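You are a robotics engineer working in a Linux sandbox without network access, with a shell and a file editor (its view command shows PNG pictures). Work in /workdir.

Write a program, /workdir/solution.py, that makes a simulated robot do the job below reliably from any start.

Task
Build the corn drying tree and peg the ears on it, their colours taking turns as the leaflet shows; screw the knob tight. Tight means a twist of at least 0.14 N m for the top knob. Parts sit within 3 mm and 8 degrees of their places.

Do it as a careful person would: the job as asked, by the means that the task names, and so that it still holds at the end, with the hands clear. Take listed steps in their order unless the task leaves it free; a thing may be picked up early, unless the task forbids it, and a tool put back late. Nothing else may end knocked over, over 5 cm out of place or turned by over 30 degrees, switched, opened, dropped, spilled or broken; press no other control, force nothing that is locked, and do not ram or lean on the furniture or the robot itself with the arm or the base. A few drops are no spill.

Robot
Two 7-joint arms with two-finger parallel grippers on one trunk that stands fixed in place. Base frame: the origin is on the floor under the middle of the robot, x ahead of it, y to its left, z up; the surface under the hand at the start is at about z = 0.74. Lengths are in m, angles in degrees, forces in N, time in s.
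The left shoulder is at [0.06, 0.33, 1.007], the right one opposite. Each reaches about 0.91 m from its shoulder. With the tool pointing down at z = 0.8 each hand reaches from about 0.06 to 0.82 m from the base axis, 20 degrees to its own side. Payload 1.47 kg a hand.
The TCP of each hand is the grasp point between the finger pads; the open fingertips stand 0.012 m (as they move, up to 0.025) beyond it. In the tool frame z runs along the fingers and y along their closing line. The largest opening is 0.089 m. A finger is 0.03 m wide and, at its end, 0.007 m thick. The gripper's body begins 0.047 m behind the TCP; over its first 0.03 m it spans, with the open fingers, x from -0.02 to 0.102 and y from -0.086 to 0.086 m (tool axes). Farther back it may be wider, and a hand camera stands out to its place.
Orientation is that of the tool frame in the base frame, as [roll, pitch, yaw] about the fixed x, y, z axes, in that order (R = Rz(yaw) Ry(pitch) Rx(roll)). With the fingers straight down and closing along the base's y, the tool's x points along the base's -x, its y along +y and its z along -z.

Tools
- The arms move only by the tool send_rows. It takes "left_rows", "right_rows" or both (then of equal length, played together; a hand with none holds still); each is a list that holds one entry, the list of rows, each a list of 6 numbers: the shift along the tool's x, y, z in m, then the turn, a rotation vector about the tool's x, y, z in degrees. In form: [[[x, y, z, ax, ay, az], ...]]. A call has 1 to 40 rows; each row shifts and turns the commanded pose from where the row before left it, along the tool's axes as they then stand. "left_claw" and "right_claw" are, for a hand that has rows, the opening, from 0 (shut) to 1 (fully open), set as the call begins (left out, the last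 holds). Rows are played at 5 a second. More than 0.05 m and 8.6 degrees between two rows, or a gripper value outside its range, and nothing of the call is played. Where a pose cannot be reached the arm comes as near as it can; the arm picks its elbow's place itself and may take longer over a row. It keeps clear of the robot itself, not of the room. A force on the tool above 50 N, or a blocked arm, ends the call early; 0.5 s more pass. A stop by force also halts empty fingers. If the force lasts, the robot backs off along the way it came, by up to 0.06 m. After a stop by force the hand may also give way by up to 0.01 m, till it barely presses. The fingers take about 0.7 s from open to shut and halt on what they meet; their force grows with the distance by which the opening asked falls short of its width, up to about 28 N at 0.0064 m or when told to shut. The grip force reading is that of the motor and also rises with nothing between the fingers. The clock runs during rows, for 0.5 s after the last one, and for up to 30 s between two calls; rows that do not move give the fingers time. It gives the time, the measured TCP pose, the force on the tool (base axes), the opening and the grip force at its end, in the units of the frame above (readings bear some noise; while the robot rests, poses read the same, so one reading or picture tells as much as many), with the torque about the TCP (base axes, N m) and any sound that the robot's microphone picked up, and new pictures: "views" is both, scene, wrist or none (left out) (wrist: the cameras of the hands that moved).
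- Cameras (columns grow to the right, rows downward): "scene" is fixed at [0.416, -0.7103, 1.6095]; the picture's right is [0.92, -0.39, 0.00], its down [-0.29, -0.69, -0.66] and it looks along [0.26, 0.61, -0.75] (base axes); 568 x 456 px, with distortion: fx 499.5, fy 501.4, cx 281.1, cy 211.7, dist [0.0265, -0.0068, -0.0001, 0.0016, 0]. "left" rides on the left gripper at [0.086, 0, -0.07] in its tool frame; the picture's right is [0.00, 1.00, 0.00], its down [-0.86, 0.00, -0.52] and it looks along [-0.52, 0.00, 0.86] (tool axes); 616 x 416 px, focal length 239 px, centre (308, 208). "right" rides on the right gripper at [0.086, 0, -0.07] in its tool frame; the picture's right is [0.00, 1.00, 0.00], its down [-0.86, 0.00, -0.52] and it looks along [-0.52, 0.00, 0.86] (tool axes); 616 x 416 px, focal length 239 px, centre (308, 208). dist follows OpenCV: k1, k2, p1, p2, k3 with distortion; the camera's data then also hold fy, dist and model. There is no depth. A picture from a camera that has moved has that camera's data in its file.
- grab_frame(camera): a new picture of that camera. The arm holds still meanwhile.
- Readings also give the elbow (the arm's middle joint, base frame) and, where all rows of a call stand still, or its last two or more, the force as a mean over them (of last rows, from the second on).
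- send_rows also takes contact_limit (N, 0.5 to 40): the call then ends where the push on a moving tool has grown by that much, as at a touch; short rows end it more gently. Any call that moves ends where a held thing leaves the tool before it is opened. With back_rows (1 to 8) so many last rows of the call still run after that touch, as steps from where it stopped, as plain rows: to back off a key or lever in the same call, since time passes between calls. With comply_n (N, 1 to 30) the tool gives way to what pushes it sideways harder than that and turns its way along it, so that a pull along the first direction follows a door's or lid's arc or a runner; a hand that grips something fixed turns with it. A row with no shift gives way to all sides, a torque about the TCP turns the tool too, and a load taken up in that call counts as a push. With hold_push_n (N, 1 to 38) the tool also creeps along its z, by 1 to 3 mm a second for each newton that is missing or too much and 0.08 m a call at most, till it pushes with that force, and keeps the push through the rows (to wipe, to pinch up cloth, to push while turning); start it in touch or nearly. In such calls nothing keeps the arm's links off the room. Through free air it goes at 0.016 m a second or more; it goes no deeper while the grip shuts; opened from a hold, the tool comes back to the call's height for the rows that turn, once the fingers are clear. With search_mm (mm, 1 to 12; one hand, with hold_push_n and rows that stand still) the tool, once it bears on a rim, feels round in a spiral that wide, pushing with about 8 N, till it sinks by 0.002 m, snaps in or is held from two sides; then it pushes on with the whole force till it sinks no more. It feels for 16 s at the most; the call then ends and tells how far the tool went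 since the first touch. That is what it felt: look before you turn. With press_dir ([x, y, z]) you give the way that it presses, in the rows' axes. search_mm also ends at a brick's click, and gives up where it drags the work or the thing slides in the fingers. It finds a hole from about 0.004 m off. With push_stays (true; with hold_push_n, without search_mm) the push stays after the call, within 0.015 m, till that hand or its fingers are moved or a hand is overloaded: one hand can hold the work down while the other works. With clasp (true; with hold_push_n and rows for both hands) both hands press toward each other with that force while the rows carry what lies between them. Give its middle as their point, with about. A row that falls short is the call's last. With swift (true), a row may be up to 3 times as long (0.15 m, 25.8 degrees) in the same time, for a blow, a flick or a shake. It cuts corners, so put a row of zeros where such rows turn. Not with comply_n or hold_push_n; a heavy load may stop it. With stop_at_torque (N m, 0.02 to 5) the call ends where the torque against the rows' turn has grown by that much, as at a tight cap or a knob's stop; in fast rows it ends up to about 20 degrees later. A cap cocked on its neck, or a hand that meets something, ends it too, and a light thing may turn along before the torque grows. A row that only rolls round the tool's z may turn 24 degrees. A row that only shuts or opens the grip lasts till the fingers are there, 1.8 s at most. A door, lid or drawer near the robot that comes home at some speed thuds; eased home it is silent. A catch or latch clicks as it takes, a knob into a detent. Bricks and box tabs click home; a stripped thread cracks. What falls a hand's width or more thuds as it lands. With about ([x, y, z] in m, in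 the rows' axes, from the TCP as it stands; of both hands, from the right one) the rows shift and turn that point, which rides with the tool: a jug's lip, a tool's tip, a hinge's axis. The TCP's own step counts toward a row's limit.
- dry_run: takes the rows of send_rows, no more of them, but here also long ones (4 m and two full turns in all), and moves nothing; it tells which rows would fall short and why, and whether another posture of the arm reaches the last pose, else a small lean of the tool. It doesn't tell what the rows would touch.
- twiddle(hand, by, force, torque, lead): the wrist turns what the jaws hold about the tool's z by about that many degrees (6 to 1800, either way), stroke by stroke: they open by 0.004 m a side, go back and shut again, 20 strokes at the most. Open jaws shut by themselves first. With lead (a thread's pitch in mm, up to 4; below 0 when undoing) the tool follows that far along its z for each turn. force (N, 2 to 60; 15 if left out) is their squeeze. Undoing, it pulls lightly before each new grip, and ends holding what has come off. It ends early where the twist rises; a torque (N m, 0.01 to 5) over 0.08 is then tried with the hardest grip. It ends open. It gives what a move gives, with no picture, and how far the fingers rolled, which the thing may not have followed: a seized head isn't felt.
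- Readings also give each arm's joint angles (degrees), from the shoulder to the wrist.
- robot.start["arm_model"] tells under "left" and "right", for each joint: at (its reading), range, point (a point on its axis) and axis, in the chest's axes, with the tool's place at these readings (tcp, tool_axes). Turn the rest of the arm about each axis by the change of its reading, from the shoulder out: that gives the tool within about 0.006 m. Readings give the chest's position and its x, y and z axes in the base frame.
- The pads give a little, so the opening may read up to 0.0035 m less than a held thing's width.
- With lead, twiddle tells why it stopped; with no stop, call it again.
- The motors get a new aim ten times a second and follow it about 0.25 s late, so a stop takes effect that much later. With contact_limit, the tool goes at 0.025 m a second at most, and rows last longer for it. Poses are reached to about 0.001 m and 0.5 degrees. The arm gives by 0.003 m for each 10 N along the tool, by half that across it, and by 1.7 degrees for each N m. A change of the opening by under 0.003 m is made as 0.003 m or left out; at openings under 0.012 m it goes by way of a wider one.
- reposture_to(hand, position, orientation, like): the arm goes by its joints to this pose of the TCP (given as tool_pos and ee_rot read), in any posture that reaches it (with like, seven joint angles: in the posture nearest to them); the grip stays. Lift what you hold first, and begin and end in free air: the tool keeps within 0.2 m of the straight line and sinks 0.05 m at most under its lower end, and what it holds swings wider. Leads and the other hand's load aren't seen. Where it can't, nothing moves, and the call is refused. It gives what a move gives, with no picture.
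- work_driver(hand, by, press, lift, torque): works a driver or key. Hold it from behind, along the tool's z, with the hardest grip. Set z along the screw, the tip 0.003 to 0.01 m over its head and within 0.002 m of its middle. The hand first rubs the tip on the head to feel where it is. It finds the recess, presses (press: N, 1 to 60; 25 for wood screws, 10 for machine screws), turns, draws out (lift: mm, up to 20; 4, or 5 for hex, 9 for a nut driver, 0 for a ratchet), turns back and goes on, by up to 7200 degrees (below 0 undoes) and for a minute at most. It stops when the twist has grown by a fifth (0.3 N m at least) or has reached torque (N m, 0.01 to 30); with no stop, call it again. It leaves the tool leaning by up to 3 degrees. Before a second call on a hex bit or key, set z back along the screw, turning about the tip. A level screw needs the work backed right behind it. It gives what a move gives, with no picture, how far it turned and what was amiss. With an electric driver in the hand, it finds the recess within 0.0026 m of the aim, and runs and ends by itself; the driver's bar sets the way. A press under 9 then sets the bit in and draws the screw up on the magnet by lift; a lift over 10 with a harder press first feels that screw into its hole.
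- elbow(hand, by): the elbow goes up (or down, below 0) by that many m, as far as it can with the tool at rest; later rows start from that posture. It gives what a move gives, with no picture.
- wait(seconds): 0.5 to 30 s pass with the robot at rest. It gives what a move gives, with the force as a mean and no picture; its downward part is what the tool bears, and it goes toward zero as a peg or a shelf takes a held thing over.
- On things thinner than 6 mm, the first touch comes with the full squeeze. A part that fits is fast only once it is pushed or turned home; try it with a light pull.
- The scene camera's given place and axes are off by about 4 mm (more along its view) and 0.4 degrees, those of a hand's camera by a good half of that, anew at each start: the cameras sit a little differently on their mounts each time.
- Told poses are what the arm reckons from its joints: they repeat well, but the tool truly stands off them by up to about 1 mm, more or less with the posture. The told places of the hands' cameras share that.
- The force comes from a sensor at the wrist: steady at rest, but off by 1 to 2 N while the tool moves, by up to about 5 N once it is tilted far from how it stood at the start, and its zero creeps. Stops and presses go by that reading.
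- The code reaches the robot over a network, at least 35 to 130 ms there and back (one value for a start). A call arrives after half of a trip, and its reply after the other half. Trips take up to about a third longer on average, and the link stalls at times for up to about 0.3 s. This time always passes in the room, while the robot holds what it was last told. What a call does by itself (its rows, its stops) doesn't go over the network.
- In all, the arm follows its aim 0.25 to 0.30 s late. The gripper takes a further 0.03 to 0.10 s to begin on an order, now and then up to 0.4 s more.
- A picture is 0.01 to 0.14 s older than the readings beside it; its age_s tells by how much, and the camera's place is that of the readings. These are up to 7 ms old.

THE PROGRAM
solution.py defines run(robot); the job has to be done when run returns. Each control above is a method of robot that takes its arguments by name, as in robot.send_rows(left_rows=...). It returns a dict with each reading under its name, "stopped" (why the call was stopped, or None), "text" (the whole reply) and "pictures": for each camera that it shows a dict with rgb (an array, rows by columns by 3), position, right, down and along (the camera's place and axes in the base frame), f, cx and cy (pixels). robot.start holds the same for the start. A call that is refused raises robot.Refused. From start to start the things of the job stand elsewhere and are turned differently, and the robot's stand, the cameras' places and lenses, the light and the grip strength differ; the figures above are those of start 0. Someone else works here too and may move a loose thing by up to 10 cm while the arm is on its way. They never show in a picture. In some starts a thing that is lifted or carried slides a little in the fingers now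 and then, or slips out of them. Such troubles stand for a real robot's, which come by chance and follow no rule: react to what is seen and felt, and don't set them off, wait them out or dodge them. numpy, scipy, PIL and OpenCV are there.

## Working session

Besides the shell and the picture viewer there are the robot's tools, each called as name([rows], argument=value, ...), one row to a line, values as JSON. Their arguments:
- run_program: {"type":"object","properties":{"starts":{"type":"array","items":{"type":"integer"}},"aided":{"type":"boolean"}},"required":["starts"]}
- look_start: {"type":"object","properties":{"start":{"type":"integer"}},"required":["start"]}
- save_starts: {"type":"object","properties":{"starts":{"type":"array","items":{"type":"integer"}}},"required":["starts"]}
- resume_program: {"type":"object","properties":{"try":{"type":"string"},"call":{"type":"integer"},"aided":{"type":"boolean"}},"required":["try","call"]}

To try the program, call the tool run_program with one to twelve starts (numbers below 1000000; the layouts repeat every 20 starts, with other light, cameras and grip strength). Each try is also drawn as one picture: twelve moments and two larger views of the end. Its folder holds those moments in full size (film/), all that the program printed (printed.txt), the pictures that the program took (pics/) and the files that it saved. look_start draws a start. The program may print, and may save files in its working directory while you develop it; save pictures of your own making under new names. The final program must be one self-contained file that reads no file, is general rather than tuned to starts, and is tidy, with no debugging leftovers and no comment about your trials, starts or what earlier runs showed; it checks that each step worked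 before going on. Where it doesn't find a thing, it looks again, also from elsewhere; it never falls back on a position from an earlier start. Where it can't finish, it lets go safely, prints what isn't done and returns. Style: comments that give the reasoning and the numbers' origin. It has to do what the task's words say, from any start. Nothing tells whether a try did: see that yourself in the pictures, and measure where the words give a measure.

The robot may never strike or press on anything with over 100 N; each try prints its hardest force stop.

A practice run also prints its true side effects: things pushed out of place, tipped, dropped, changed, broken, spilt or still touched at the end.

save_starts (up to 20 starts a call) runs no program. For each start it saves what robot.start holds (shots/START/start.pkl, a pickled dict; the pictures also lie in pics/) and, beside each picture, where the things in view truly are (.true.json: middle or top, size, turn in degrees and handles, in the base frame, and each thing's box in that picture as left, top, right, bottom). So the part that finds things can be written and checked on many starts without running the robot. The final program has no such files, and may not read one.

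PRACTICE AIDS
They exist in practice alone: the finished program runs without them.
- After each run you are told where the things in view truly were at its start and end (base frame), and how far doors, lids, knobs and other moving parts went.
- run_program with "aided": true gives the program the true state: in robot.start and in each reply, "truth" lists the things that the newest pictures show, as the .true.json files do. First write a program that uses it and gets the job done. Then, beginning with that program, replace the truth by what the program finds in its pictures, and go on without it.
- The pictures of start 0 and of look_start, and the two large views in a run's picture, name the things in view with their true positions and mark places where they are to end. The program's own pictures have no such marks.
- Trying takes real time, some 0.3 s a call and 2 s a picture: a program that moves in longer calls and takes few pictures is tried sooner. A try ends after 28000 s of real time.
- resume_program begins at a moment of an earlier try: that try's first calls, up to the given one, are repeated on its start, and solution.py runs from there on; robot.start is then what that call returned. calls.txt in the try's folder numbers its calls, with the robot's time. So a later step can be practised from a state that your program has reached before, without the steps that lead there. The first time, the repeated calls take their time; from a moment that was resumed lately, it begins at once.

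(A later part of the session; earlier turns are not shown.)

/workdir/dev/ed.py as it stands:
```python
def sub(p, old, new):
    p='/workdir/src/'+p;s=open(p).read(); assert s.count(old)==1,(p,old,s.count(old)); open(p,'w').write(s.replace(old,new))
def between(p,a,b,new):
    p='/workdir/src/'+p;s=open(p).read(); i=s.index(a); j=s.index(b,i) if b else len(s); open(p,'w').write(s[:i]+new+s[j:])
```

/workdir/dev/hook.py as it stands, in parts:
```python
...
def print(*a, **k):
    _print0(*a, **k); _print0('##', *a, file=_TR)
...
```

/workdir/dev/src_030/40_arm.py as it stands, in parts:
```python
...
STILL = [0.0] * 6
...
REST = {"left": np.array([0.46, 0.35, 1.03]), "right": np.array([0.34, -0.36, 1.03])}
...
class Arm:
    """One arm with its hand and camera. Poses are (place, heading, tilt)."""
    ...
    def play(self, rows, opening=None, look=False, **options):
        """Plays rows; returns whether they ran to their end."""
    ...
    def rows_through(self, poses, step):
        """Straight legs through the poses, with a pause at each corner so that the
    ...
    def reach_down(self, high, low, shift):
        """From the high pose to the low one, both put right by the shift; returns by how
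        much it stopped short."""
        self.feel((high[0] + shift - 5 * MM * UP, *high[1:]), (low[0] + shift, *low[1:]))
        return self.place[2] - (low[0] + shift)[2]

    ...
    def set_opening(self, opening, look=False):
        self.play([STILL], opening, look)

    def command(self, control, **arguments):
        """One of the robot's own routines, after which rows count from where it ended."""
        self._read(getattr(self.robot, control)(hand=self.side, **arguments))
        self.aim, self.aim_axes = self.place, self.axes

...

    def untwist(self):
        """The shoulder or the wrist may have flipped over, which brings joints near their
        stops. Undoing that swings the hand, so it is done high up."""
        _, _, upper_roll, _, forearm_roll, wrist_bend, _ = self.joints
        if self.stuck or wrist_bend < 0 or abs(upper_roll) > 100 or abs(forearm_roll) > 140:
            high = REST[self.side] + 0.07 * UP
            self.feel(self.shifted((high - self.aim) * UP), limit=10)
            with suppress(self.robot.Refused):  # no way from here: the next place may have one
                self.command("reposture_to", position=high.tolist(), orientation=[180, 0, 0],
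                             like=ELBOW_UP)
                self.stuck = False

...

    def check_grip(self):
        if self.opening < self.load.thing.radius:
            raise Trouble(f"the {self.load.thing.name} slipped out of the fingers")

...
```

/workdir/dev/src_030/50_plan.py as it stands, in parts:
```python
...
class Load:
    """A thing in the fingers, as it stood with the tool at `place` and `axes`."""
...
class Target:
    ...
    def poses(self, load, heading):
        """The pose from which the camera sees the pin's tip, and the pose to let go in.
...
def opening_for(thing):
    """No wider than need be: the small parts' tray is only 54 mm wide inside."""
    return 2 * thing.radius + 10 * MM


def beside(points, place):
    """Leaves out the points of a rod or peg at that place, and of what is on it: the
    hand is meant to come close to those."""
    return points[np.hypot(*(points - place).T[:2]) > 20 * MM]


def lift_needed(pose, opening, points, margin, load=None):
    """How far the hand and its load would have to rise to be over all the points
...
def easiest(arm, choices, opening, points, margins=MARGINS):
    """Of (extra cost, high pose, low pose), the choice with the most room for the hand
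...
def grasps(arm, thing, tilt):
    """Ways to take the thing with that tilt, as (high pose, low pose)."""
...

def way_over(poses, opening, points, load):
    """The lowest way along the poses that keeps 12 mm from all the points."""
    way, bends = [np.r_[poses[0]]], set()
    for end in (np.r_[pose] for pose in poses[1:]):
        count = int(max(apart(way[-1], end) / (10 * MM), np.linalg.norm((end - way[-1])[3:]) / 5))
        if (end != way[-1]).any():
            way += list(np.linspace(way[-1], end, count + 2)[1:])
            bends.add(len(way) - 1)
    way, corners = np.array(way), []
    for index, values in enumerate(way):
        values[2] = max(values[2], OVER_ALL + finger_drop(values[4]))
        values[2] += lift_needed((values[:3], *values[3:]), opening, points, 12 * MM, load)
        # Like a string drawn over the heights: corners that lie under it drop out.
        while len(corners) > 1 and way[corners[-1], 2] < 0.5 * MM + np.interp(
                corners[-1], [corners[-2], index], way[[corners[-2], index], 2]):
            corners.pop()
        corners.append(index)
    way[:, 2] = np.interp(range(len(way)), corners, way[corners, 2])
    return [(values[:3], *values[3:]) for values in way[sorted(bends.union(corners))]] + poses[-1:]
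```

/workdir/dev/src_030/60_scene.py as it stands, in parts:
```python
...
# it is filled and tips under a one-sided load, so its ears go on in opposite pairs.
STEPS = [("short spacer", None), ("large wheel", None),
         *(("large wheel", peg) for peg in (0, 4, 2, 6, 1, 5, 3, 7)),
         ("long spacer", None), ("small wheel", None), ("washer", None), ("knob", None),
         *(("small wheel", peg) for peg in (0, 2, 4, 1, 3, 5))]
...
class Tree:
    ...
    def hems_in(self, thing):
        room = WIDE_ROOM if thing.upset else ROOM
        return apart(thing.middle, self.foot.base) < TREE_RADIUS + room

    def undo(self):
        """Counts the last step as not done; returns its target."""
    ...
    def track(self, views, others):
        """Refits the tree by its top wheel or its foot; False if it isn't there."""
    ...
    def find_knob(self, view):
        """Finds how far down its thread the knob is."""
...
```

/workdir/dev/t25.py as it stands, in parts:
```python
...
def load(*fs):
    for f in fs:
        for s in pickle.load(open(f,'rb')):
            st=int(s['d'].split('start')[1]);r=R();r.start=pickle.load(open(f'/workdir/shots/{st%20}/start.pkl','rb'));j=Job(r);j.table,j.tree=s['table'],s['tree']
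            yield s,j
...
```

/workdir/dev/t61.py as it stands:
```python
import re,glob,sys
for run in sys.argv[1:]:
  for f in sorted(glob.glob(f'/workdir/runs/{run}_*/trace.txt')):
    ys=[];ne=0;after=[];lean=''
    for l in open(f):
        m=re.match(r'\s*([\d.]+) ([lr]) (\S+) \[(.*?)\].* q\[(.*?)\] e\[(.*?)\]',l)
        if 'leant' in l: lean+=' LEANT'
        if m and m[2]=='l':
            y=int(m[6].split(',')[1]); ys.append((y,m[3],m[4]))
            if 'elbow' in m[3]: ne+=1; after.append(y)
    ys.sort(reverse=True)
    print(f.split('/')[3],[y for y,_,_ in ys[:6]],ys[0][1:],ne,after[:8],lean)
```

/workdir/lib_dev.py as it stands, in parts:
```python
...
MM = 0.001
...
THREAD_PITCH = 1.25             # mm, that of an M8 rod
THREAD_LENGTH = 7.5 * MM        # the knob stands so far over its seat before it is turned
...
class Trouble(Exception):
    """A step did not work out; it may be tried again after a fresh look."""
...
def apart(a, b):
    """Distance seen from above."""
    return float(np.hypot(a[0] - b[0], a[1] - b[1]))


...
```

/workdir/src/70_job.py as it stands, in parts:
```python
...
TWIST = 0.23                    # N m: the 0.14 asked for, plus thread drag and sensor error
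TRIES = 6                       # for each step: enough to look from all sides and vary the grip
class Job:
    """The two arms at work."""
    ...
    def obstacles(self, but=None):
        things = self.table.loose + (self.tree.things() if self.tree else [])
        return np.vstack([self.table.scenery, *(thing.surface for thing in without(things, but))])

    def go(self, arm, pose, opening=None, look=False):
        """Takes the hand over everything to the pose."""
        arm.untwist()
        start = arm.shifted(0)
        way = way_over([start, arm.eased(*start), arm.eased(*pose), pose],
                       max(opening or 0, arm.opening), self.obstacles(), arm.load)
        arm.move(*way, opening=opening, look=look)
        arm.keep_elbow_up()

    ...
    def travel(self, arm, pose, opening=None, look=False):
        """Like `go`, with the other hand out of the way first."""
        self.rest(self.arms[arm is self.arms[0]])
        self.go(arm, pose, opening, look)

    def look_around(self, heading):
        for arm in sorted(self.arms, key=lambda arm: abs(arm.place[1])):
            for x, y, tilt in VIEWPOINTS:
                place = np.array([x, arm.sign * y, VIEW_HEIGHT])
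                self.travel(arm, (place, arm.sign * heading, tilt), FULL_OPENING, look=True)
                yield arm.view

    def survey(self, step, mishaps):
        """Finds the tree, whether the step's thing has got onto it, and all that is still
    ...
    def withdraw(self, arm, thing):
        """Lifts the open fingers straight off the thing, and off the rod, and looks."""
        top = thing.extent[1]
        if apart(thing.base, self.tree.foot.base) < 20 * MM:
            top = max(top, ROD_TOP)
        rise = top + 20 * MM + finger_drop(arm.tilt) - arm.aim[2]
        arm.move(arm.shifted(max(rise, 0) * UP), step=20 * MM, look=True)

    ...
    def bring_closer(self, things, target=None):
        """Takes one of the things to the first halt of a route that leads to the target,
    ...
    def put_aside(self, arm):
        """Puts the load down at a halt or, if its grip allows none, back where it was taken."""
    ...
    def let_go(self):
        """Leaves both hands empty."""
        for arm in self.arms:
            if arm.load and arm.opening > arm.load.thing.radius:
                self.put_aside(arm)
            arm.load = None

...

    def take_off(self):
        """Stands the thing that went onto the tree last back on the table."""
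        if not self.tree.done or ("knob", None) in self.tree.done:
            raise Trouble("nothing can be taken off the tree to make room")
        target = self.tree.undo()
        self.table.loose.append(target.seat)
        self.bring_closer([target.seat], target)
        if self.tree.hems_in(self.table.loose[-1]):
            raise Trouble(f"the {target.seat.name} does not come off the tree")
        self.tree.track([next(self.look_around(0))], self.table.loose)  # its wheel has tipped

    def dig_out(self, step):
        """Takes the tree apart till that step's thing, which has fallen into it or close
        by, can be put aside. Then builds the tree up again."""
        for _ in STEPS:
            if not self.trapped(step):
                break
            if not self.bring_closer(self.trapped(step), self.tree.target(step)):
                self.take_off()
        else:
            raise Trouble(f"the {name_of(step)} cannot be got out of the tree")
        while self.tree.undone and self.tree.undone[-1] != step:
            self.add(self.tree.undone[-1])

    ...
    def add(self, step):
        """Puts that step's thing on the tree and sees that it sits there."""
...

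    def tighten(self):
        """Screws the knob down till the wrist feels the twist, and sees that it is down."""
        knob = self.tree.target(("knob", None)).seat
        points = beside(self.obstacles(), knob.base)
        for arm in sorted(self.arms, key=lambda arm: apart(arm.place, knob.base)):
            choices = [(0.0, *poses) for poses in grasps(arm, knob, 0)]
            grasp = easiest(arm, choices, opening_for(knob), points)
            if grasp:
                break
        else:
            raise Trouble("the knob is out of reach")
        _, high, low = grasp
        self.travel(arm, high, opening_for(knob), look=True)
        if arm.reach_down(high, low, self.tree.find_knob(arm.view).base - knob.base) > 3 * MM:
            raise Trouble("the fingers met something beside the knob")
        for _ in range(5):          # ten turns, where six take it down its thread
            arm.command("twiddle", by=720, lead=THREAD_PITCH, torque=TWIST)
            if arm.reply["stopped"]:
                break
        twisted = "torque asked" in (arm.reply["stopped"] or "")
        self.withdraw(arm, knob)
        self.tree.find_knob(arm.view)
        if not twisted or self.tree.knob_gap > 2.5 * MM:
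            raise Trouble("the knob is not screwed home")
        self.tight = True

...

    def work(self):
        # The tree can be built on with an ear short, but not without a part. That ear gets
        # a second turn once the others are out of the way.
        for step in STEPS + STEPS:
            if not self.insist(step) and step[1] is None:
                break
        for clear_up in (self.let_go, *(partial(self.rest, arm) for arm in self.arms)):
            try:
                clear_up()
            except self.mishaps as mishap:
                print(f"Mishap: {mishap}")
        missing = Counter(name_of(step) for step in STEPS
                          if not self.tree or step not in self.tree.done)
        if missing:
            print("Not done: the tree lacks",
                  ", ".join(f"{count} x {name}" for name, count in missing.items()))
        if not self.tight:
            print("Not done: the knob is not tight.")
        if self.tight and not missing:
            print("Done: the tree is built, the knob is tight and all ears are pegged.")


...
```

```bash
cd /workdir/dev; cat > e9.py <<'E'
from ed import *
between('40_arm.py','    def untwist(self):','            high = REST','''    def untwist(self):
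        """The shoulder or the wrist may have flipped over, which brings joints near their
        stops. And a left upper arm that has rolled inward swings its elbow out to the wall as
        the hand comes back. Undoing these swings the hand, so it is done high up."""
        _, _, upper_roll, _, forearm_roll, wrist_bend, _ = self.joints
        flipped = wrist_bend < 0 or abs(upper_roll) > 100 or abs(forearm_roll) > 140
        rolled = self.side == "left" and upper_roll < -30 and not self.load
        if self.stuck or flipped or rolled:
''')
sub('50_plan.py','''def way_over(poses, opening, points, load):
    """The lowest way along the poses that keeps 12 mm from all the points."""''','''def way_over(poses, openings, points, load):
    """The lowest way along the poses that keeps 12 mm from all the points, with the
    fingers at any of the openings."""''')
sub('50_plan.py','''        values[2] += lift_needed((values[:3], *values[3:]), opening, points, 12 * MM, load)
''','''        values[2] += max(lift_needed((values[:3], *values[3:]), opening, points, 12 * MM, load)
                         for opening in openings)
''')
sub('70_job.py','''                       max(opening or 0, arm.opening), self.obstacles(), arm.load)''','''                       {arm.opening, opening or arm.opening}, self.obstacles(), arm.load)''')
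between('70_job.py','    def take_off(self):','    def dig_out','''    def take_off(self):
        """Stands the thing that went onto the tree last back on the table."""
        if not self.tree.done:
            raise Trouble("nothing can be taken off the tree to make room")
        if self.tree.done[-1] == KNOB:
            self.put_aside(self.unscrew())
            return
        target = self.tree.undo()
        self.table.loose.append(target.seat)
        self.bring_closer([target.seat], target)
        if self.tree.hems_in(self.table.loose[-1]):
            raise Trouble(f"the {target.seat.name} does not come off the tree")
        self.tree.track([next(self.look_around(0))], self.table.loose)  # its wheel has tipped

''')
sub('70_job.py','            self.add(self.tree.undone[-1])','            self.complete(self.tree.undone[-1])')
between('70_job.py','    def tighten(self):','    def work(self):','''    def reach_knob(self):
        """Brings a hand's open fingers round the knob; returns the arm and the knob."""
        knob = self.tree.target(KNOB).seat
        points = beside(self.obstacles(), knob.base)
        for arm in sorted(self.arms, key=lambda arm: apart(arm.place, knob.base)):
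            choices = [(0.0, *poses) for poses in grasps(arm, knob, 0)]
            grasp = easiest(arm, choices, opening_for(knob), points)
            if grasp:
                break
        else:
            raise Trouble("the knob is out of reach")
        self.last_grasp = high, low = grasp[1:]
        self.travel(arm, high, opening_for(knob), look=True)
        seen = self.tree.find_knob(arm.view)
        if arm.reach_down(high, low, seen.base - knob.base) > 3 * MM:
            raise Trouble("the fingers met something beside the knob")
        return arm, seen

    def tighten(self):
        """Screws the knob down till the wrist feels the twist, and sees that it is down."""
        arm, knob = self.reach_knob()
        twisted = "torque asked" in arm.screw(1, TWIST)
        self.withdraw(arm, knob)
        self.tree.find_knob(arm.view)
        if not twisted or self.tree.knob_gap > 2.5 * MM:
            raise Trouble("the knob is not screwed home")
        self.tight = True

    def unscrew(self):
        """Screws the knob off; returns the arm that then holds it."""
        arm, knob = self.reach_knob()
        load, self.tight = Load(knob, arm.place, arm.axes), False
        if "still held" not in arm.screw(-1, 2 * TWIST):
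            self.withdraw(arm, knob)
            raise Trouble("the knob does not come off the tree")
        arm.load, self.tree.knob_gap = load, THREAD_LENGTH
        self.tree.undo()
        return arm

    def complete(self, step):
        if step not in self.tree.done:
            self.add(step)
        if step == KNOB and not self.tight:
            self.tighten()

    def insist(self, step):
        """Does the step; after a mishap takes stock and tries again."""
        for attempt in range(TRIES):
            try:
                if attempt or not self.tree:
                    self.let_go()
                    self.survey(step, attempt)
                if self.tree.undone:
                    self.dig_out(step)
                self.complete(step)
                return True
            except self.mishaps as mishap:
                print(f"Mishap: {mishap}")
        return False

''')
sub('40_arm.py','''    def check_grip(self):''','''    def screw(self, way, torque):
        """Turns the knob between the fingers down (way 1) or up (-1); returns why it stopped."""
        for _ in range(5):          # ten turns, where six take it along its thread
            self.command("twiddle", by=720 * way, lead=THREAD_PITCH * way, torque=torque)
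            if self.reply["stopped"]:
                break
        return self.reply["stopped"] or ""

    def check_grip(self):''')
sub('60_scene.py','''STEPS = [("short spacer", None)''','''KNOB = ("knob", None)
STEPS = [("short spacer", None)''')
sub('60_scene.py','''("washer", None), ("knob", None),''','''("washer", None), KNOB,''')
E
python3 e9.py; cd ..; awk 'length>100' src/*.py
cat > dev/drop5.py <<'E'


# ---- dev: open the fingers on an upper ear's way, near the tree ----
_move0 = Arm.move; _rng = []; _step = [None]; _dropped = []
def _move1(s, *poses, step=0.04, **o):
    import sys
    if not _rng: _rng.append(np.random.default_rng(int(abs(s.robot.start['left_tool_pos'][0]) * 1e4)))
    r = _rng[0]; f = sys._getframe(1); names = []
    while f: names.append(f.f_code.co_name); f = f.f_back
    if s.load and s.load.thing.colour in ('purple', 'cream') and names[0] == 'go' and not _dropped and apart(s.place, poses[-1][0]) > 0.05:
        if r.random() < 0.5 or _step[0][1] == 5:
            _dropped.append(1)
            rows = s.rows_through(poses, step); k = int(r.integers(int(0.45 * len(rows)), len(rows) - 2))
            s.play(rows[:k]); s.play(rows[k:k + 2] + [STILL], s.opening + 4 * MM); print('DROP', s.load.thing.name, s.place.round(2), _step[0], s.reply['time']); s.set_opening(0)
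            raise Trouble('dev')
    return _move0(s, *poses, step=step, **o)
Arm.move = _move1
_insist0 = Job.insist
def _insist1(s, step):
    _step[0] = step; return _insist0(s, step)
Job.insist = _insist1
_take_off0 = Job.take_off
def _take_off1(s):
    _TR.write(f'## OFF {s.tree.done[-1:]}\n'); _take_off0(s)
Job.take_off = _take_off1
E
./build.sh dev/drop5.py; grep -h "left the tool" runs/*/trace.txt | grep -v "^##" | cut -c1-60,150-230 | head -20
```

```text
1951 solution.py
61.8 r work/insist/do/make_room [ 605.9 -128.3  816.4] h-30 ight hand): the held thing left the tool; the commanded pose is now the measured 
287.8 l line_up/travel/go/move [428.4 -29.1 893.9] h-43 t0 wow 4 (left hand): the held thing left the tool; the commanded pose is now the mea
90.7 r line_up/travel/go/move [ 571.8 -244.5  922.1] h12 t0 hud | stopped in row 7 (right hand): the held thing left the tool; the commanded 
70.2 l insist/add/put/lower [640.4 -39.2 908.1] h-30 t13 w8.ent since the first touch: [-0.0017, 0.0, -0.0403] | heard: thud | stopped in row
521.6 r travel/go/_move1/move [421.7 -17.2 854.5] h44 t0 w0.row 4 (right hand): the held thing left the tool; the commanded pose is now the m
493.2 r travel/go/_move1/move [ 468.  -210.6  891.5] h-10 t-so far: 2, the hardest at 133 N | stopped in row 4 (right hand): the held thing l
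608.2 r travel/go/_move1/move [ 623.1 -320.1  914.7] h-4 t0 : thud | stops so far: 2, the hardest at 133 N | stopped in row 8 (right hand): t
68.9 l travel/go/_move1/move [589.4  15.6 975.5] h-30 t-0 w0 | stopped in row 11 (left hand): the held thing left the tool; the commanded pos
106.8 r line_up/travel/go/_move1 [ 577.8 -224.6  951.5] h10 thud | stopped in row 8 (right hand): the held thing left the tool; the commanded
179.5 r travel/go/_move1/move [ 452.7 -278.1  868. ] h4 t0 w row 5 (right hand): the held thing left the tool; the commanded pose is now the 
392.3 r line_up/travel/go/_move1 [ 710.6 -333.9  868.8] h-11 row 4 (right hand): the held thing left the tool; the commanded pose is now the 
131.4 r travel/go/_move1/move [538.3 -85.6 902.8] h65 t12 w0 in row 5 (right hand): the held thing left the tool; the commanded pose is now t
353.1 r line_up/travel/go/move [ 385.2 -152.1  870.9] h32 t-ed in row 5 (right hand): the held thing left the tool; the commanded pose is now
328.5 r travel/go/_move1/move [630.9 -15.5 964.7] h27 t12 w0n row 11 (right hand): the held thing left the tool; the commanded pose is now th
138.9 r travel/go/_move1/move [ 569.8 -257.6  888.7] h10 t-0ped in row 5 (right hand): the held thing left the tool; the commanded pose is no
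360.0 r travel/go/_move1/move [528. -98. 862.] h-2 t12 w0.0 row 4 (right hand): the held thing left the tool; the commanded pose is now the m
92.3 r travel/go/_move1/move [ 490.8 -248.1  860. ] h16 t-0 row 4 (right hand): the held thing left the tool; the commanded pose is now the m
131.5 r line_up/travel/go/_move1 [ 519.2 -112.1  919.8] h25 row 8 (right hand): the held thing left the tool; the commanded pose is now the m
1258.7 l travel/go/_move1/move [748.9 179.6 862.4] h-90 t25  in row 10 (left hand): the held thing left the tool; the commanded pose is now t
504.6 r travel/go/_move1/move [ 617.4 -291.1  865.1] h-13 t1ed in row 4 (right hand): the held thing left the tool; the commanded pose is now
```

run_program(starts=[223,234,239,240,245,248,252,257], aided=true)

```text
start 223: the program ran to its end; ended at 1935 s after 518 calls; force stops 0; side effects: none; picture: runs/034_start223/film.png
truly, at the start (base frame, m): drying tree foot middle [0.502, 0.069, 0.827], turned -70.0 degrees; short spacer middle [0.304, 0.066, 0.754], turned -91.0 degrees; large peg wheel middle [0.388, -0.26, 0.758], turned -90.0 degrees; yellow corn ear middle [0.586, 0.401, 0.776], turned -37.0 degrees; red corn ear middle [0.312, 0.477, 0.772], turned -66.0 degrees; yellow corn ear middle [0.596, 0.459, 0.772], turned 56.0 degrees; red corn ear middle [0.337, 0.396, 0.776], turned 115.0 degrees; yellow corn ear middle [0.315, 0.254, 0.776], turned -90.0 degrees; red corn ear middle [0.445, 0.32, 0.776], turned -90.0 degrees; yellow corn ear middle [0.5, 0.465, 0.772], turned 93.0 degrees; red corn ear middle [0.365, 0.227, 0.776], turned -157.0 degrees; long spacer middle [0.301, -0.047, 0.774], turned -91.0 degrees; small peg wheel middle [0.57, -0.26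, 0.758], turned -90.0 degrees; purple corn ear middle [0.554, 0.293, 0.776], turned 121.0 degrees; cream corn ear middle [0.445, 0.386, 0.776], turned -90.0 degrees; purple corn ear middle [0.398, 0.343, 0.776], turned -72.0 degrees
truly, at the end (base frame, m): drying tree foot middle [0.502, 0.069, 0.827], turned -70.0 degrees; large peg wheel middle [0.502, 0.069, 0.791], turned 23.0 degrees; red corn ear middle [0.539, 0.16, 0.817], turned -57.0 degrees; yellow corn ear middle [0.541, -0.021, 0.817], turned -15.0 degrees; red corn ear middle [0.411, 0.106, 0.817], turned 76.0 degrees; yellow corn ear middle [0.412, 0.031, 0.817], turned -114.0 degrees; red corn ear middle [0.466, -0.022, 0.817], turned -88.0 degrees; yellow corn ear middle [0.592, 0.108, 0.817], turned 22.0 degrees; red corn ear middle [0.594, 0.032, 0.817], turned -157.0 degrees; small peg wheel middle [0.502, 0.069, 0.877], turned -67.0 degrees; purple corn ear middle [0.536, 0.116, 0.903], turned 52.0 degrees; purple corn ear middle [0.445, 0.075, 0.903], turned -61.0 degrees; cream corn ear middle [0.48, 0.122, 0.903], turned 143.0 degrees; purple corn ear middle [0.525, 0.016, 0.903], turned 94.0 degrees; cream corn ear middle [0.559, 0.062, 0.903], turned 22.0 degrees; brass collar middle [0.502, 0.069, 0.894], turned -123.0 degrees
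DROP purple ear [0.51 0.13 0.99] ('small wheel', 4) 619.1
Mishap: dev
Done: the tree is built, the knob is tight and all ears are pegged.
real 3716 cpu 103 pics 192

start 234: the program ran to its end; ended at 813 s after 226 calls; force stops 0; side effects: none; picture: runs/034_start234/film.png
truly, at the start (base frame, m): drying tree foot middle [0.589, 0.016, 0.827], turned 177.0 degrees; short spacer middle [0.405, 0.063, 0.754], turned -85.0 degrees; large peg wheel middle [0.492, -0.237, 0.758], turned -92.0 degrees; yellow corn ear middle [0.655, 0.461, 0.772], turned -126.0 degrees; red corn ear middle [0.375, 0.458, 0.772], turned -129.0 degrees; yellow corn ear middle [0.734, 0.381, 0.772], turned 5.0 degrees; red corn ear middle [0.415, 0.386, 0.776], turned -90.0 degrees; yellow corn ear middle [0.415, 0.254, 0.776], turned -90.0 degrees; red corn ear middle [0.543, 0.272, 0.776], turned -147.0 degrees; yellow corn ear middle [0.59, 0.34, 0.776], turned -1.0 degrees; red corn ear middle [0.692, 0.241, 0.776], turned 176.0 degrees; long spacer middle [0.415, -0.049, 0.774], turned -85.0 degrees; small peg wheel middle [0.674, -0.242, 0.758], turned -92.0 degrees; purple corn ear middle [0.64, 0.328, 0.776], turned -27.0 degrees; cream corn ear middle [0.545, 0.386, 0.776], turned -90.0 degrees; purple corn ear middle [0.478, 0.478, 0.772], turned 32.0 degrees
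truly, at the end (base frame, m): drying tree foot middle [0.589, 0.016, 0.827], turned 177.0 degrees; large peg wheel middle [0.588, 0.017, 0.791], turned -75.0 degrees; yellow corn ear middle [0.683, 0.042, 0.817], turned 158.0 degrees; red corn ear middle [0.637, 0.102, 0.817], turned -152.0 degrees; yellow corn ear middle [0.493, -0.009, 0.817], turned -38.0 degrees; red corn ear middle [0.539, -0.068, 0.817], turned -136.0 degrees; yellow corn ear middle [0.613, -0.078, 0.817], turned -116.0 degrees; red corn ear middle [0.503, 0.065, 0.817], turned 142.0 degrees; yellow corn ear middle [0.562, 0.111, 0.817], turned -14.0 degrees; red corn ear middle [0.673, -0.033, 0.817], turned 123.0 degrees; long spacer middle [0.589, 0.016, 0.833], turned -120.0 degrees; small peg wheel middle [0.589, 0.016, 0.877], turned -74.0 degrees; purple corn ear middle [0.629, 0.058, 0.903], turned -30.0 degrees; cream corn ear middle [0.572, 0.072, 0.903], turned -115.0 degrees; purple corn ear middle [0.604, -0.039, 0.903], turned 85.0 degrees; cream corn ear middle [0.548, -0.025, 0.903], turned -136.0 degrees
DROP purple ear [0.63 0.06 0.98] ('small wheel', 0) 569.9
Mishap: dev
Done: the tree is built, the knob is tight and all ears are pegged.
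real 1559 cpu 64 pics 83

start 239: the program ran to its end; ended at 798 s after 232 calls; force stops 0; side effects: none; picture: runs/034_start239/film.png
truly, at the start (base frame, m): drying tree foot middle [0.718, -0.088, 0.827], turned -58.0 degrees; short spacer middle [0.504, -0.059, 0.754], turned -99.0 degrees; large peg wheel middle [0.588, -0.41, 0.758], turned -90.0 degrees; yellow corn ear middle [0.826, 0.259, 0.772], turned 23.0 degrees; red corn ear middle [0.562, 0.196, 0.776], turned 85.0 degrees; yellow corn ear middle [0.765, 0.296, 0.772], turned -158.0 degrees; red corn ear middle [0.626, 0.173, 0.776], turned -125.0 degrees; yellow corn ear middle [0.515, 0.104, 0.776], turned -90.0 degrees; red corn ear middle [0.832, 0.16, 0.772], turned -102.0 degrees; yellow corn ear middle [0.666, 0.312, 0.772], turned -78.0 degrees; red corn ear middle [0.714, 0.078, 0.776], turned 50.0 degrees; long spacer middle [0.486, -0.171, 0.774], turned -99.0 degrees; small peg wheel middle [0.77, -0.41, 0.758], turned -90.0 degrees; purple corn ear middle [0.762, 0.144, 0.776], turned -29.0 degrees; cream corn ear middle [0.693, 0.258, 0.776], turned -166.0 degrees; purple corn ear middle [0.461, 0.264, 0.772], turned -67.0 degrees
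truly, at the end (base frame, m): drying tree foot middle [0.651, -0.059, 0.827], turned -62.0 degrees; large peg wheel middle [0.651, -0.058, 0.791], turned -55.0 degrees; yellow corn ear middle [0.731, -0.001, 0.817], turned -22.0 degrees; red corn ear middle [0.667, 0.038, 0.817], turned 85.0 degrees; yellow corn ear middle [0.571, -0.114, 0.817], turned 167.0 degrees; red corn ear middle [0.635, -0.154, 0.817], turned -134.0 degrees; yellow corn ear middle [0.708, -0.138, 0.817], turned -134.0 degrees; red corn ear middle [0.554, -0.042, 0.817], turned -97.0 degrees; yellow corn ear middle [0.594, 0.022, 0.817], turned -83.0 degrees; red corn ear middle [0.748, -0.075, 0.817], turned 96.0 degrees; long spacer middle [0.652, -0.059, 0.833], turned -88.0 degrees; small peg wheel middle [0.651, -0.059, 0.877], turned -53.0 degrees; purple corn ear middle [0.708, -0.052, 0.903], turned 16.0 degrees; cream corn ear middle [0.593, -0.065, 0.903], turned 129.0 degrees; purple corn ear middle [0.629, -0.112, 0.903], turned -111.0 degrees; cream corn ear middle [0.674, -0.006, 0.903], turned -31.0 degrees
DROP purple ear [0.62 0.06 0.94] ('small wheel', 0) 593.5
Mishap: dev
Done: the tree is built, the knob is tight and all ears are pegged.
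real 1525 cpu 45 pics 83

start 240: the program ran to its end; ended at 2181 s after 595 calls; force stops 0; side effects: none; picture: runs/034_start240/film.png
truly, at the start (base frame, m): drying tree foot middle [0.616, -0.098, 0.827], turned -176.0 degrees; short spacer middle [0.448, -0.064, 0.754], turned -91.0 degrees; large peg wheel middle [0.538, -0.357, 0.758], turned -91.0 degrees; yellow corn ear middle [0.78, 0.364, 0.772], turned 71.0 degrees; red corn ear middle [0.514, 0.212, 0.776], turned -110.0 degrees; yellow corn ear middle [0.781, 0.256, 0.772], turned 32.0 degrees; red corn ear middle [0.444, 0.369, 0.772], turned -14.0 degrees; yellow corn ear middle [0.462, 0.127, 0.776], turned 112.0 degrees; red corn ear middle [0.595, 0.22, 0.776], turned -90.0 degrees; yellow corn ear middle [0.627, 0.386, 0.772], turned 38.0 degrees; red corn ear middle [0.595, 0.154, 0.776], turned -90.0 degrees; long spacer middle [0.445, -0.177, 0.774], turned -91.0 degrees; small peg wheel middle [0.72, -0.36, 0.758], turned -91.0 degrees; purple corn ear middle [0.784, 0.196, 0.772], turned -3.0 degrees; cream corn ear middle [0.634, 0.295, 0.776], turned 119.0 degrees; purple corn ear middle [0.513, 0.278, 0.776], turned -67.0 degrees
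truly, at the end (base frame, m): drying tree foot middle [0.616, -0.098, 0.827], turned -176.0 degrees; short spacer middle [0.617, -0.098, 0.767], turned -106.0 degrees; large peg wheel middle [0.617, -0.098, 0.791], turned 34.0 degrees; yellow corn ear middle [0.536, -0.152, 0.817], turned 111.0 degrees; red corn ear middle [0.599, -0.194, 0.817], turned -159.0 degrees; yellow corn ear middle [0.672, -0.178, 0.817], turned 10.0 degrees; red corn ear middle [0.713, -0.117, 0.817], turned -106.0 degrees; yellow corn ear middle [0.562, -0.017, 0.817], turned 33.0 degrees; red corn ear middle [0.635, -0.001, 0.817], turned -108.0 degrees; yellow corn ear middle [0.698, -0.042, 0.817], turned -100.0 degrees; red corn ear middle [0.521, -0.08, 0.817], turned -70.0 degrees; long spacer middle [0.616, -0.098, 0.833], turned -160.0 degrees; small peg wheel middle [0.616, -0.098, 0.877], turned -54.0 degrees; purple corn ear middle [0.582, -0.051, 0.903], turned 147.0 degrees; cream corn ear middle [0.64, -0.044, 0.903], turned 131.0 degrees; purple corn ear middle [0.593, -0.15, 0.903], turned -40.0 degrees
DROP cream ear [ 0.56 -0.06  0.99] ('small wheel', 3) 659.9
Mishap: dev
Mishap: the purple ear cannot be put in place with this grip
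Done: the tree is built, the knob is tight and all ears are pegged.
real 4300 cpu 164 pics 221

start 245: the program ran to its end; ended at 747 s after 207 calls; force stops 0; side effects: none; picture: runs/034_start245/film.png
truly, at the start (base frame, m): drying tree foot middle [0.641, -0.04, 0.827], turned -86.0 degrees; short spacer middle [0.396, 0.04, 0.754], turned -83.0 degrees; large peg wheel middle [0.488, -0.31, 0.758], turned -90.0 degrees; yellow corn ear middle [0.675, 0.336, 0.776], turned -90.0 degrees; red corn ear middle [0.442, 0.43, 0.772], turned 117.0 degrees; yellow corn ear middle [0.621, 0.229, 0.776], turned -156.0 degrees; red corn ear middle [0.364, 0.369, 0.772], turned -123.0 degrees; yellow corn ear middle [0.662, 0.178, 0.776], turned 107.0 degrees; red corn ear middle [0.726, 0.337, 0.772], turned 59.0 degrees; yellow corn ear middle [0.599, 0.355, 0.776], turned -46.0 degrees; red corn ear middle [0.545, 0.204, 0.776], turned -90.0 degrees; long spacer middle [0.411, -0.072, 0.774], turned -83.0 degrees; small peg wheel middle [0.67, -0.31, 0.758], turned -90.0 degrees; purple corn ear middle [0.675, 0.27, 0.776], turned -90.0 degrees; cream corn ear middle [0.571, 0.444, 0.772], turned -111.0 degrees; purple corn ear middle [0.508, 0.267, 0.776], turned -84.0 degrees
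truly, at the end (base frame, m): drying tree foot middle [0.641, -0.04, 0.827], turned -86.0 degrees; short spacer middle [0.641, -0.04, 0.767], turned -8.0 degrees; large peg wheel middle [0.641, -0.04, 0.791], turned -59.0 degrees; yellow corn ear middle [0.557, -0.09, 0.817], turned -155.0 degrees; red corn ear middle [0.665, 0.056, 0.817], turned 73.0 degrees; yellow corn ear middle [0.591, 0.045, 0.817], turned -172.0 degrees; red corn ear middle [0.545, -0.016, 0.817], turned 174.0 degrees; yellow corn ear middle [0.692, -0.124, 0.817], turned 32.0 degrees; red corn ear middle [0.617, -0.135, 0.817], turned 2.0 degrees; yellow corn ear middle [0.725, 0.011, 0.817], turned -41.0 degrees; red corn ear middle [0.735, -0.063, 0.817], turned -164.0 degrees; long spacer middle [0.641, -0.039, 0.833], turned -81.0 degrees; small peg wheel middle [0.641, -0.039, 0.877], turned -86.0 degrees; purple corn ear middle [0.59, -0.014, 0.903], turned -98.0 degrees; cream corn ear middle [0.637, 0.018, 0.903], turned -93.0 degrees; purple corn ear middle [0.69, -0.007, 0.903], turned -126.0 degrees
DROP purple ear [0.68 0.13 0.92] ('small wheel', 0) 577.8
Mishap: dev
Done: the tree is built, the knob is tight and all ears are pegged.
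real 1419 cpu 41 pics 77

start 248: the program ran to its end; ended at 852 s after 238 calls; force stops 0; side effects: none; picture: runs/034_start248/film.png
truly, at the start (base frame, m): drying tree foot middle [0.515, -0.109, 0.827], turned -108.0 degrees; short spacer middle [0.345, -0.038, 0.754], turned -93.0 degrees; large peg wheel middle [0.438, -0.36, 0.758], turned -90.0 degrees; yellow corn ear middle [0.625, 0.258, 0.776], turned -21.0 degrees; red corn ear middle [0.434, 0.349, 0.772], turned -45.0 degrees; yellow corn ear middle [0.606, 0.364, 0.772], turned -103.0 degrees; red corn ear middle [0.328, 0.345, 0.772], turned 91.0 degrees; yellow corn ear middle [0.365, 0.154, 0.776], turned -90.0 degrees; red corn ear middle [0.495, 0.22, 0.776], turned -90.0 degrees; yellow corn ear middle [0.566, 0.267, 0.776], turned -176.0 degrees; red corn ear middle [0.519, 0.147, 0.776], turned -91.0 degrees; long spacer middle [0.339, -0.15, 0.774], turned -93.0 degrees; small peg wheel middle [0.62, -0.36, 0.758], turned -90.0 degrees; purple corn ear middle [0.61, 0.195, 0.776], turned 174.0 degrees; cream corn ear middle [0.542, 0.357, 0.772], turned 98.0 degrees; purple corn ear middle [0.45, 0.237, 0.776], turned -81.0 degrees
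truly, at the end (base frame, m): drying tree foot middle [0.515, -0.109, 0.827], turned -108.0 degrees; short spacer middle [0.515, -0.109, 0.767], turned -90.0 degrees; large peg wheel middle [0.515, -0.109, 0.791], turned -62.0 degrees; yellow corn ear middle [0.469, -0.022, 0.817], turned -16.0 degrees; red corn ear middle [0.544, -0.016, 0.817], turned -92.0 degrees; yellow corn ear middle [0.602, -0.063, 0.817], turned -149.0 degrees; red corn ear middle [0.486, -0.203, 0.817], turned 64.0 degrees; yellow corn ear middle [0.561, -0.195, 0.817], turned -156.0 degrees; red corn ear middle [0.422, -0.08, 0.817], turned -145.0 degrees; yellow corn ear middle [0.429, -0.154, 0.817], turned 138.0 degrees; red corn ear middle [0.608, -0.138, 0.817], turned -165.0 degrees; long spacer middle [0.515, -0.109, 0.833], turned -141.0 degrees; small peg wheel middle [0.515, -0.109, 0.877], turned -61.0 degrees; purple corn ear middle [0.545, -0.06, 0.903], turned 129.0 degrees; cream corn ear middle [0.487, -0.058, 0.903], turned 42.0 degrees; purple corn ear middle [0.543, -0.16, 0.903], turned -56.0 degrees
DROP purple ear [0.51 0.06 0.93] ('small wheel', 0) 561.6
Mishap: dev
Done: the tree is built, the knob is tight and all ears are pegged.
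real 1575 cpu 67 pics 87

start 252: the program ran to its end; ended at 4282 s after 1093 calls; force stops 0; side effects: none; picture: runs/034_start252/film.png
truly, at the start (base frame, m): drying tree foot middle [0.676, -0.04, 0.827], turned 27.0 degrees; short spacer middle [0.448, -0.007, 0.754], turned -82.0 degrees; large peg wheel middle [0.526, -0.37, 0.758], turned -94.0 degrees; yellow corn ear middle [0.644, 0.183, 0.776], turned -118.0 degrees; red corn ear middle [0.411, 0.341, 0.772], turned -79.0 degrees; yellow corn ear middle [0.726, 0.364, 0.772], turned 104.0 degrees; red corn ear middle [0.411, 0.193, 0.772], turned -151.0 degrees; yellow corn ear middle [0.465, 0.154, 0.776], turned -90.0 degrees; red corn ear middle [0.595, 0.22, 0.776], turned -90.0 degrees; yellow corn ear middle [0.675, 0.248, 0.776], turned 149.0 degrees; red corn ear middle [0.595, 0.154, 0.776], turned -90.0 degrees; long spacer middle [0.464, -0.119, 0.774], turned -82.0 degrees; small peg wheel middle [0.708, -0.383, 0.758], turned -94.0 degrees; purple corn ear middle [0.783, 0.258, 0.772], turned -154.0 degrees; cream corn ear middle [0.614, 0.383, 0.772], turned 137.0 degrees; purple corn ear middle [0.503, 0.219, 0.776], turned -148.0 degrees
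truly, at the end (base frame, m): drying tree foot middle [0.656, -0.042, 0.827], turned 28.0 degrees; large peg wheel middle [0.656, -0.042, 0.791], turned 72.0 degrees; yellow corn ear middle [0.569, -0.086, 0.817], turned 85.0 degrees; red corn ear middle [0.626, -0.135, 0.817], turned 157.0 degrees; yellow corn ear middle [0.742, 0.004, 0.817], turned 65.0 degrees; red corn ear middle [0.748, -0.071, 0.817], turned 93.0 degrees; yellow corn ear middle [0.61, 0.046, 0.817], turned -101.0 degrees; red corn ear middle [0.562, -0.012, 0.817], turned -64.0 degrees; yellow corn ear middle [0.7, -0.128, 0.817], turned -104.0 degrees; long spacer middle [0.656, -0.041, 0.833], turned 133.0 degrees; small peg wheel middle [0.656, -0.041, 0.877], turned -61.0 degrees; purple corn ear middle [0.694, 0.013, 0.768], turned -25.0 degrees; cream corn ear middle [0.713, -0.042, 0.903], turned 129.0 degrees; purple corn ear middle [0.685, 0.008, 0.903], turned 135.0 degrees; cream corn ear middle [0.626, -0.091, 0.903], turned -50.0 degrees; purple corn ear middle [0.598, -0.041, 0.903], turned 150.0 degrees
DROP purple ear [0.73 0.06 0.95] ('small wheel', 0) 583.0
Mishap: dev
Mishap: the short spacer does not come off the tree
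Mishap: the short spacer does not come off the tree
Mishap: the short spacer does not come off the tree
Mishap: the short spacer does not come off the tree
Mishap: the short spacer does not come off the tree
Mishap: the short spacer does not come off the tree
Mishap: nothing can be taken off the tree to make room
Mishap: the yellow ear is not seen in its seat
Mishap: the tree is not where it was
Mishap: the cream ear cannot be put in place with this grip
Mishap: the short spacer does not come off the tree
Mishap: the short spacer does not come off the tree
Mishap: the short spacer does not come off the tree
Mishap: the short spacer does not come off the tree
Mishap: the short spacer does not come off the tree
Mishap: nothing can be taken off the tree to make room
Mishap: the yellow ear is not seen in its seat
Not done: the tree lacks 1 x purple ear
real 9430 cpu 692 pics 484

start 257: the program ran to its end; ended at 821 s after 226 calls; force stops 0; side effects: none; picture: runs/034_start257/film.png
truly, at the start (base frame, m): drying tree foot middle [0.684, -0.128, 0.827], turned 5.0 degrees; short spacer middle [0.447, -0.061, 0.754], turned -81.0 degrees; large peg wheel middle [0.539, -0.428, 0.758], turned -91.0 degrees; yellow corn ear middle [0.71, 0.117, 0.776], turned 141.0 degrees; red corn ear middle [0.578, 0.164, 0.776], turned 163.0 degrees; yellow corn ear middle [0.777, 0.231, 0.772], turned -66.0 degrees; red corn ear middle [0.421, 0.323, 0.772], turned 104.0 degrees; yellow corn ear middle [0.465, 0.104, 0.776], turned -90.0 degrees; red corn ear middle [0.782, 0.129, 0.772], turned 162.0 degrees; yellow corn ear middle [0.66, 0.236, 0.776], turned -90.0 degrees; red corn ear middle [0.607, 0.091, 0.776], turned -146.0 degrees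; long spacer middle [0.466, -0.172, 0.774], turned -81.0 degrees; small peg wheel middle [0.721, -0.43, 0.758], turned -91.0 degrees; purple corn ear middle [0.72, 0.258, 0.776], turned -91.0 degrees; cream corn ear middle [0.624, 0.313, 0.772], turned -107.0 degrees; purple corn ear middle [0.511, 0.18, 0.776], turned 55.0 degrees
truly, at the end (base frame, m): drying tree foot middle [0.628, -0.091, 0.827], turned 5.0 degrees; short spacer middle [0.628, -0.091, 0.767], turned -79.0 degrees; large peg wheel middle [0.628, -0.091, 0.791], turned -52.0 degrees; yellow corn ear middle [0.688, -0.168, 0.817], turned 97.0 degrees; red corn ear middle [0.532, -0.079, 0.817], turned 115.0 degrees; yellow corn ear middle [0.706, -0.031, 0.817], turned -89.0 degrees; red corn ear middle [0.641, 0.006, 0.817], turned 79.0 degrees; yellow corn ear middle [0.569, -0.013, 0.817], turned -83.0 degrees; red corn ear middle [0.615, -0.188, 0.817], turned -179.0 degrees; yellow corn ear middle [0.551, -0.15, 0.817], turned -119.0 degrees; red corn ear middle [0.725, -0.104, 0.817], turned -130.0 degrees; long spacer middle [0.628, -0.091, 0.833], turned -48.0 degrees; small peg wheel middle [0.628, -0.091, 0.877], turned -52.0 degrees; purple corn ear middle [0.685, -0.083, 0.903], turned -52.0 degrees; cream corn ear middle [0.649, -0.038, 0.903], turned -162.0 degrees; purple corn ear middle [0.593, -0.046, 0.903], turned 23.0 degrees
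DROP purple ear [ 0.57 -0.03  0.99] ('small wheel', 4) 613.8
Mishap: dev
Done: the tree is built, the knob is tight and all ears are pegged.
real 1454 cpu 54 pics 87
```

```bash
cd /workdir; cp -r src dev/src_034; python3 dev/t61.py 034 | cut -c1-130; grep -c "l .*untwist/command" runs/034*/trace.txt | tr '\n' ' '; n=$(grep -n "OFF \[('short spacer" runs/034_start252/trace.txt | head -1 | cut -d: -f1); sed -n "$((n-3)),$((n+60))p" runs/034_start252/trace.txt | grep "PIC\|purple\|##" | cut -c1-140 | head -30; grep -B8 "yellow ear is not seen in its seat" runs/034_start252/trace.txt | cut -c1-130 | head -9
```

```text
034_start223 [52, 51, 50, 48, 45, 45] ('__init__/__init__', ' 437.   378.5 1038.5') 2 [36, 44] 
034_start234 [39, 39, 38, 36, 36, 36] ('take/pick/reach_down/feel', '653.4 459.5 779.9') 1 [27] 
034_start239 [47, 45, 39, 36, 35, 35] ('__init__/__init__', ' 466.4  259.3 1001.6') 1 [31] 
034_start240 [42, 38, 38, 37, 37, 37] ('travel/go/_move1/move', ' 400.4  280.2 1029.8') 1 [25] 
034_start245 [49, 48, 39, 39, 37, 35] ('__init__/__init__', ' 412.3  324.1 1032.1') 3 [26, 25, 25] 
034_start248 [47, 45, 36, 35, 35, 34] ('__init__/__init__', ' 495.9  320.6 1037.2') 2 [16, 30] 
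034_start252 [48, 47, 46, 42, 41, 41] ('__init__/__init__', ' 410.   214.8 1030.7') 8 [32, 29, 31, 27, 27, 24, 41, 13] 
034_start257 [42, 41, 38, 36, 36, 35] ('__init__/__init__', ' 455.   209.2 1016.2') 0 [] 
runs/034_start223/trace.txt:1 runs/034_start234/trace.txt:0 runs/034_start239/trace.txt:2 runs/034_start240/trace.txt:1 runs/034_start245/trace.txt:1 runs/034_start248/trace.txt:2 runs/034_start252/trace.txt:4 runs/034_start257/trace.txt:1 1249.6 l travel/go/_move1/move [ 539.6   69.4 1029.9] h-0 t10 w88.9 F[ 0.  -0.1 -0.1] Tz0.01 q[33, 6, -3, 101, -5, 64, 32] e[13, 29, 129] PI
## OFF [('short spacer', None)]
## Mishap: the short spacer does not come off the tree
1253.7 l travel/go/_move1/move [ 539.6   69.6 1029.9] h-0 t10 w88.9 F[ 0.2 -0.1  0. ] Tz0.01 q[33, 6, -3, 102, -5, 64, 32] e[13, 29, 129] PI
1256.5 l travel/go/_move1/move [ 659.9  300.2 1030.3] h-0 t20 w88.9 F[-0.2  0.1 -0.2] Tz0.0 q[16, 9, -14, 103, 2, 48, 2] e[16, 32, 129] PIC1
1259.4 l travel/go/_move1/move [ 399.4  279.7 1029.7] h-0 t5 w88.9 F[0.2 0.2 0. ] Tz0.01 q[21, -31, -9, 136, -6, 70, 14] e[-4, 38, 128] PIC1
1264.6 r travel/go/_move1/move [ 539.5  -70.4 1030.1] h-0 t10 w88.9 F[-0.5 -0.6  0.4] Tz0.03 q[4, 7, 27, 102, -9, 64, 35] e[14, -30, 129] PI
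1267.5 r travel/go/_move1/move [ 660.1 -300.6 1029.9] h-0 t20 w88.9 F[-0.3 -0.3  0.6] Tz0.02 q[-11, 9, 15, 102, -5, 49, 6] e[16, -34, 129] P
1270.3 r travel/go/_move1/move [ 400.  -280.5 1030.2] h0 t5 w88.9 F[ 0.  -0.5  0.5] Tz0.01 q[-9, -32, 14, 136, 8, 70, 1] e[-5, -30, 128] PIC
      fit place_exactly purple ear [541.6  60.2 740. ] d[0.1 0.2 0. ] ax[0. 0.] yaw0.0 s0.95 n6
      fit place_exactly purple ear [541.6  60.2 740. ] d[0.6 0.2 0. ] ax[0. 0.] yaw0.0 s0.95 n6
      fit place_exactly purple ear [541.7  60.  739.8] d[ -0.8   1.5 -12.2] ax[-0.3  0.3] yaw0.0 s0.95 n6
      fit place_exactly purple ear [534.9  82.9 755. ] d[ 0.6 -1.8 -2.2] ax[ 15.3 -55.2] yaw15.5 s0.40 n6
      fit place_exactly purple ear [547.8  41.  758.5] d[0.1 4.1 1.2] ax[-18.   54.4] yaw18.3 s0.41 n6
      fit place_exactly purple ear [525.1  94.6 757. ] d[ 3.   1.1 -0.2] ax[ 25.7 -51.2] yaw26.7 s0.38 n6
      fit place_exactly purple ear [550.9  40.8 758.5] d[-1.5  2.3  1.3] ax[-25.5  51.3] yaw26.4 s0.42 n6
      fit place_exactly purple ear [542.8  38.9 754.4] d[ 1.8  3.2 -2.8] ax[-2.9 57.1] yaw2.8 s0.38 n6
      fit place_exactly purple ear [542.   99.3 763.3] d[1. 0. 6.] ax[ -1.3 -57.1] yaw-1.3 s0.36 n6
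      fit place_exactly purple ear [780.   60.8 740. ] d[1.  0.8 0. ] ax[0. 0.] yaw0.0 s0.97 n5
      fit place_exactly purple ear [780.   60.8 740. ] d[1.5 0.8 0. ] ax[0. 0.] yaw0.0 s0.97 n5
      fit place_exactly purple ear [779.6  62.9 744.9] d[ 1.1 -4.6 -7.1] ax[-0.9  2.1] yaw0.0 s0.74 n5
      fit place_exactly purple ear [781.1  39.1 756.2] d[ 1.1  3.3 -1. ] ax[ 0.4 57.3] yaw-0.4 s0.53 n5
      fit place_exactly purple ear [784.6  94.3 757.4] d[4.6 1.1 0.1] ax[ -6.7 -56.9] yaw-6.7 s0.54 n5
      fit place_exactly purple ear [776.4  81.3 758. ] d[ 1.6 -1.9  0.7] ax[ 11.1 -55.9] yaw11.3 s0.40 n5
      fit place_exactly purple ear [785.7  95.5 757.3] d[-2.5  0.3  0. ] ax[ -8.9 -56.6] yaw-8.9 s0.55 n5
      fit place_exactly purple ear [786.8  26.4 752.4] d[-2.9 -1.4 -4.8] ax[-10.9  55.8] yaw11.1 s0.54 n5
      fit place_exactly purple ear [775.5  39.7 757.8] d[0.8 2.8 0.6] ax[12.2 55.9] yaw-12.3 s0.40 n5
      fit place_exactly purple ear [708.9  38.4 768. ] d[-1.8  1.4 -0.3] ax[-24.9 -51.6] yaw-25.8 s0.95 n6
      fit place_exactly purple ear [708.9  38.4 768. ] d[-2.3  0.9 -0.4] ax[-24.9 -51.6] yaw-25.8 s0.95 n6
      fit place_exactly purple ear [683.8 -12.1 763.8] d[ 2.8  3.9 -4.5] ax[26.4 50.2] yaw-27.8 s0.50 n6
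      fit exactly yellow ear [ 582.2 -104.8  858. ] d[-0.3 -0.3  1.2] ax[-0.3  0.3] yaw-5.2 s0.76 n1
      fit track large wheel [657.  -40.4 777.8] d[0.6 1.2 0.8] ax[-1.8 -2.9] yaw40.6 s0.86 n1
1822.6 r add/put/lower/feel [ 578.5 -106.   844.8] h20 t14 w30.4 F[-0.2 -1.2  0.6] Tz0.04 q[11, 19, 13, 119, -10, 28, 11] e[20, -2
1825.7 r add/put/lower/feel [ 579.3 -105.1  819.4] h20 t14 w30.4 F[-0.6 -1.1  1.3] Tz0.03 q[12, 22, 12, 120, -12, 24, 12] e[21, -2
1826.7 r add/put/release/set_opening [ 579.3 -105.1  819.4] h20 t14 w40.0 F[-0.4 -1.   1. ] Tz0.03 q[12, 22, 12, 120, -12, 24, 12]
1828.2 r put/withdraw/_move1/move [ 579.8 -104.8  893.2] h20 t14 w40.0 F[-0.4 -1.1  1. ] Tz0.04 q[10, 14, 14, 117, -8, 35, 9] e[18
      fit track large wheel [657.6 -40.5 777.1] d[ 0.6 -0.2  0.1] ax[-1.1 -3.8] yaw40.0 s0.32 n1
      fit confirm yellow ear [ 584.2 -106.   779.8] d[ 1.8 -1.7 -0.5] ax[-2.1 -0.1] yaw0.0 s0.23 n1
## Mishap: the yellow ear is not seen in its seat
```

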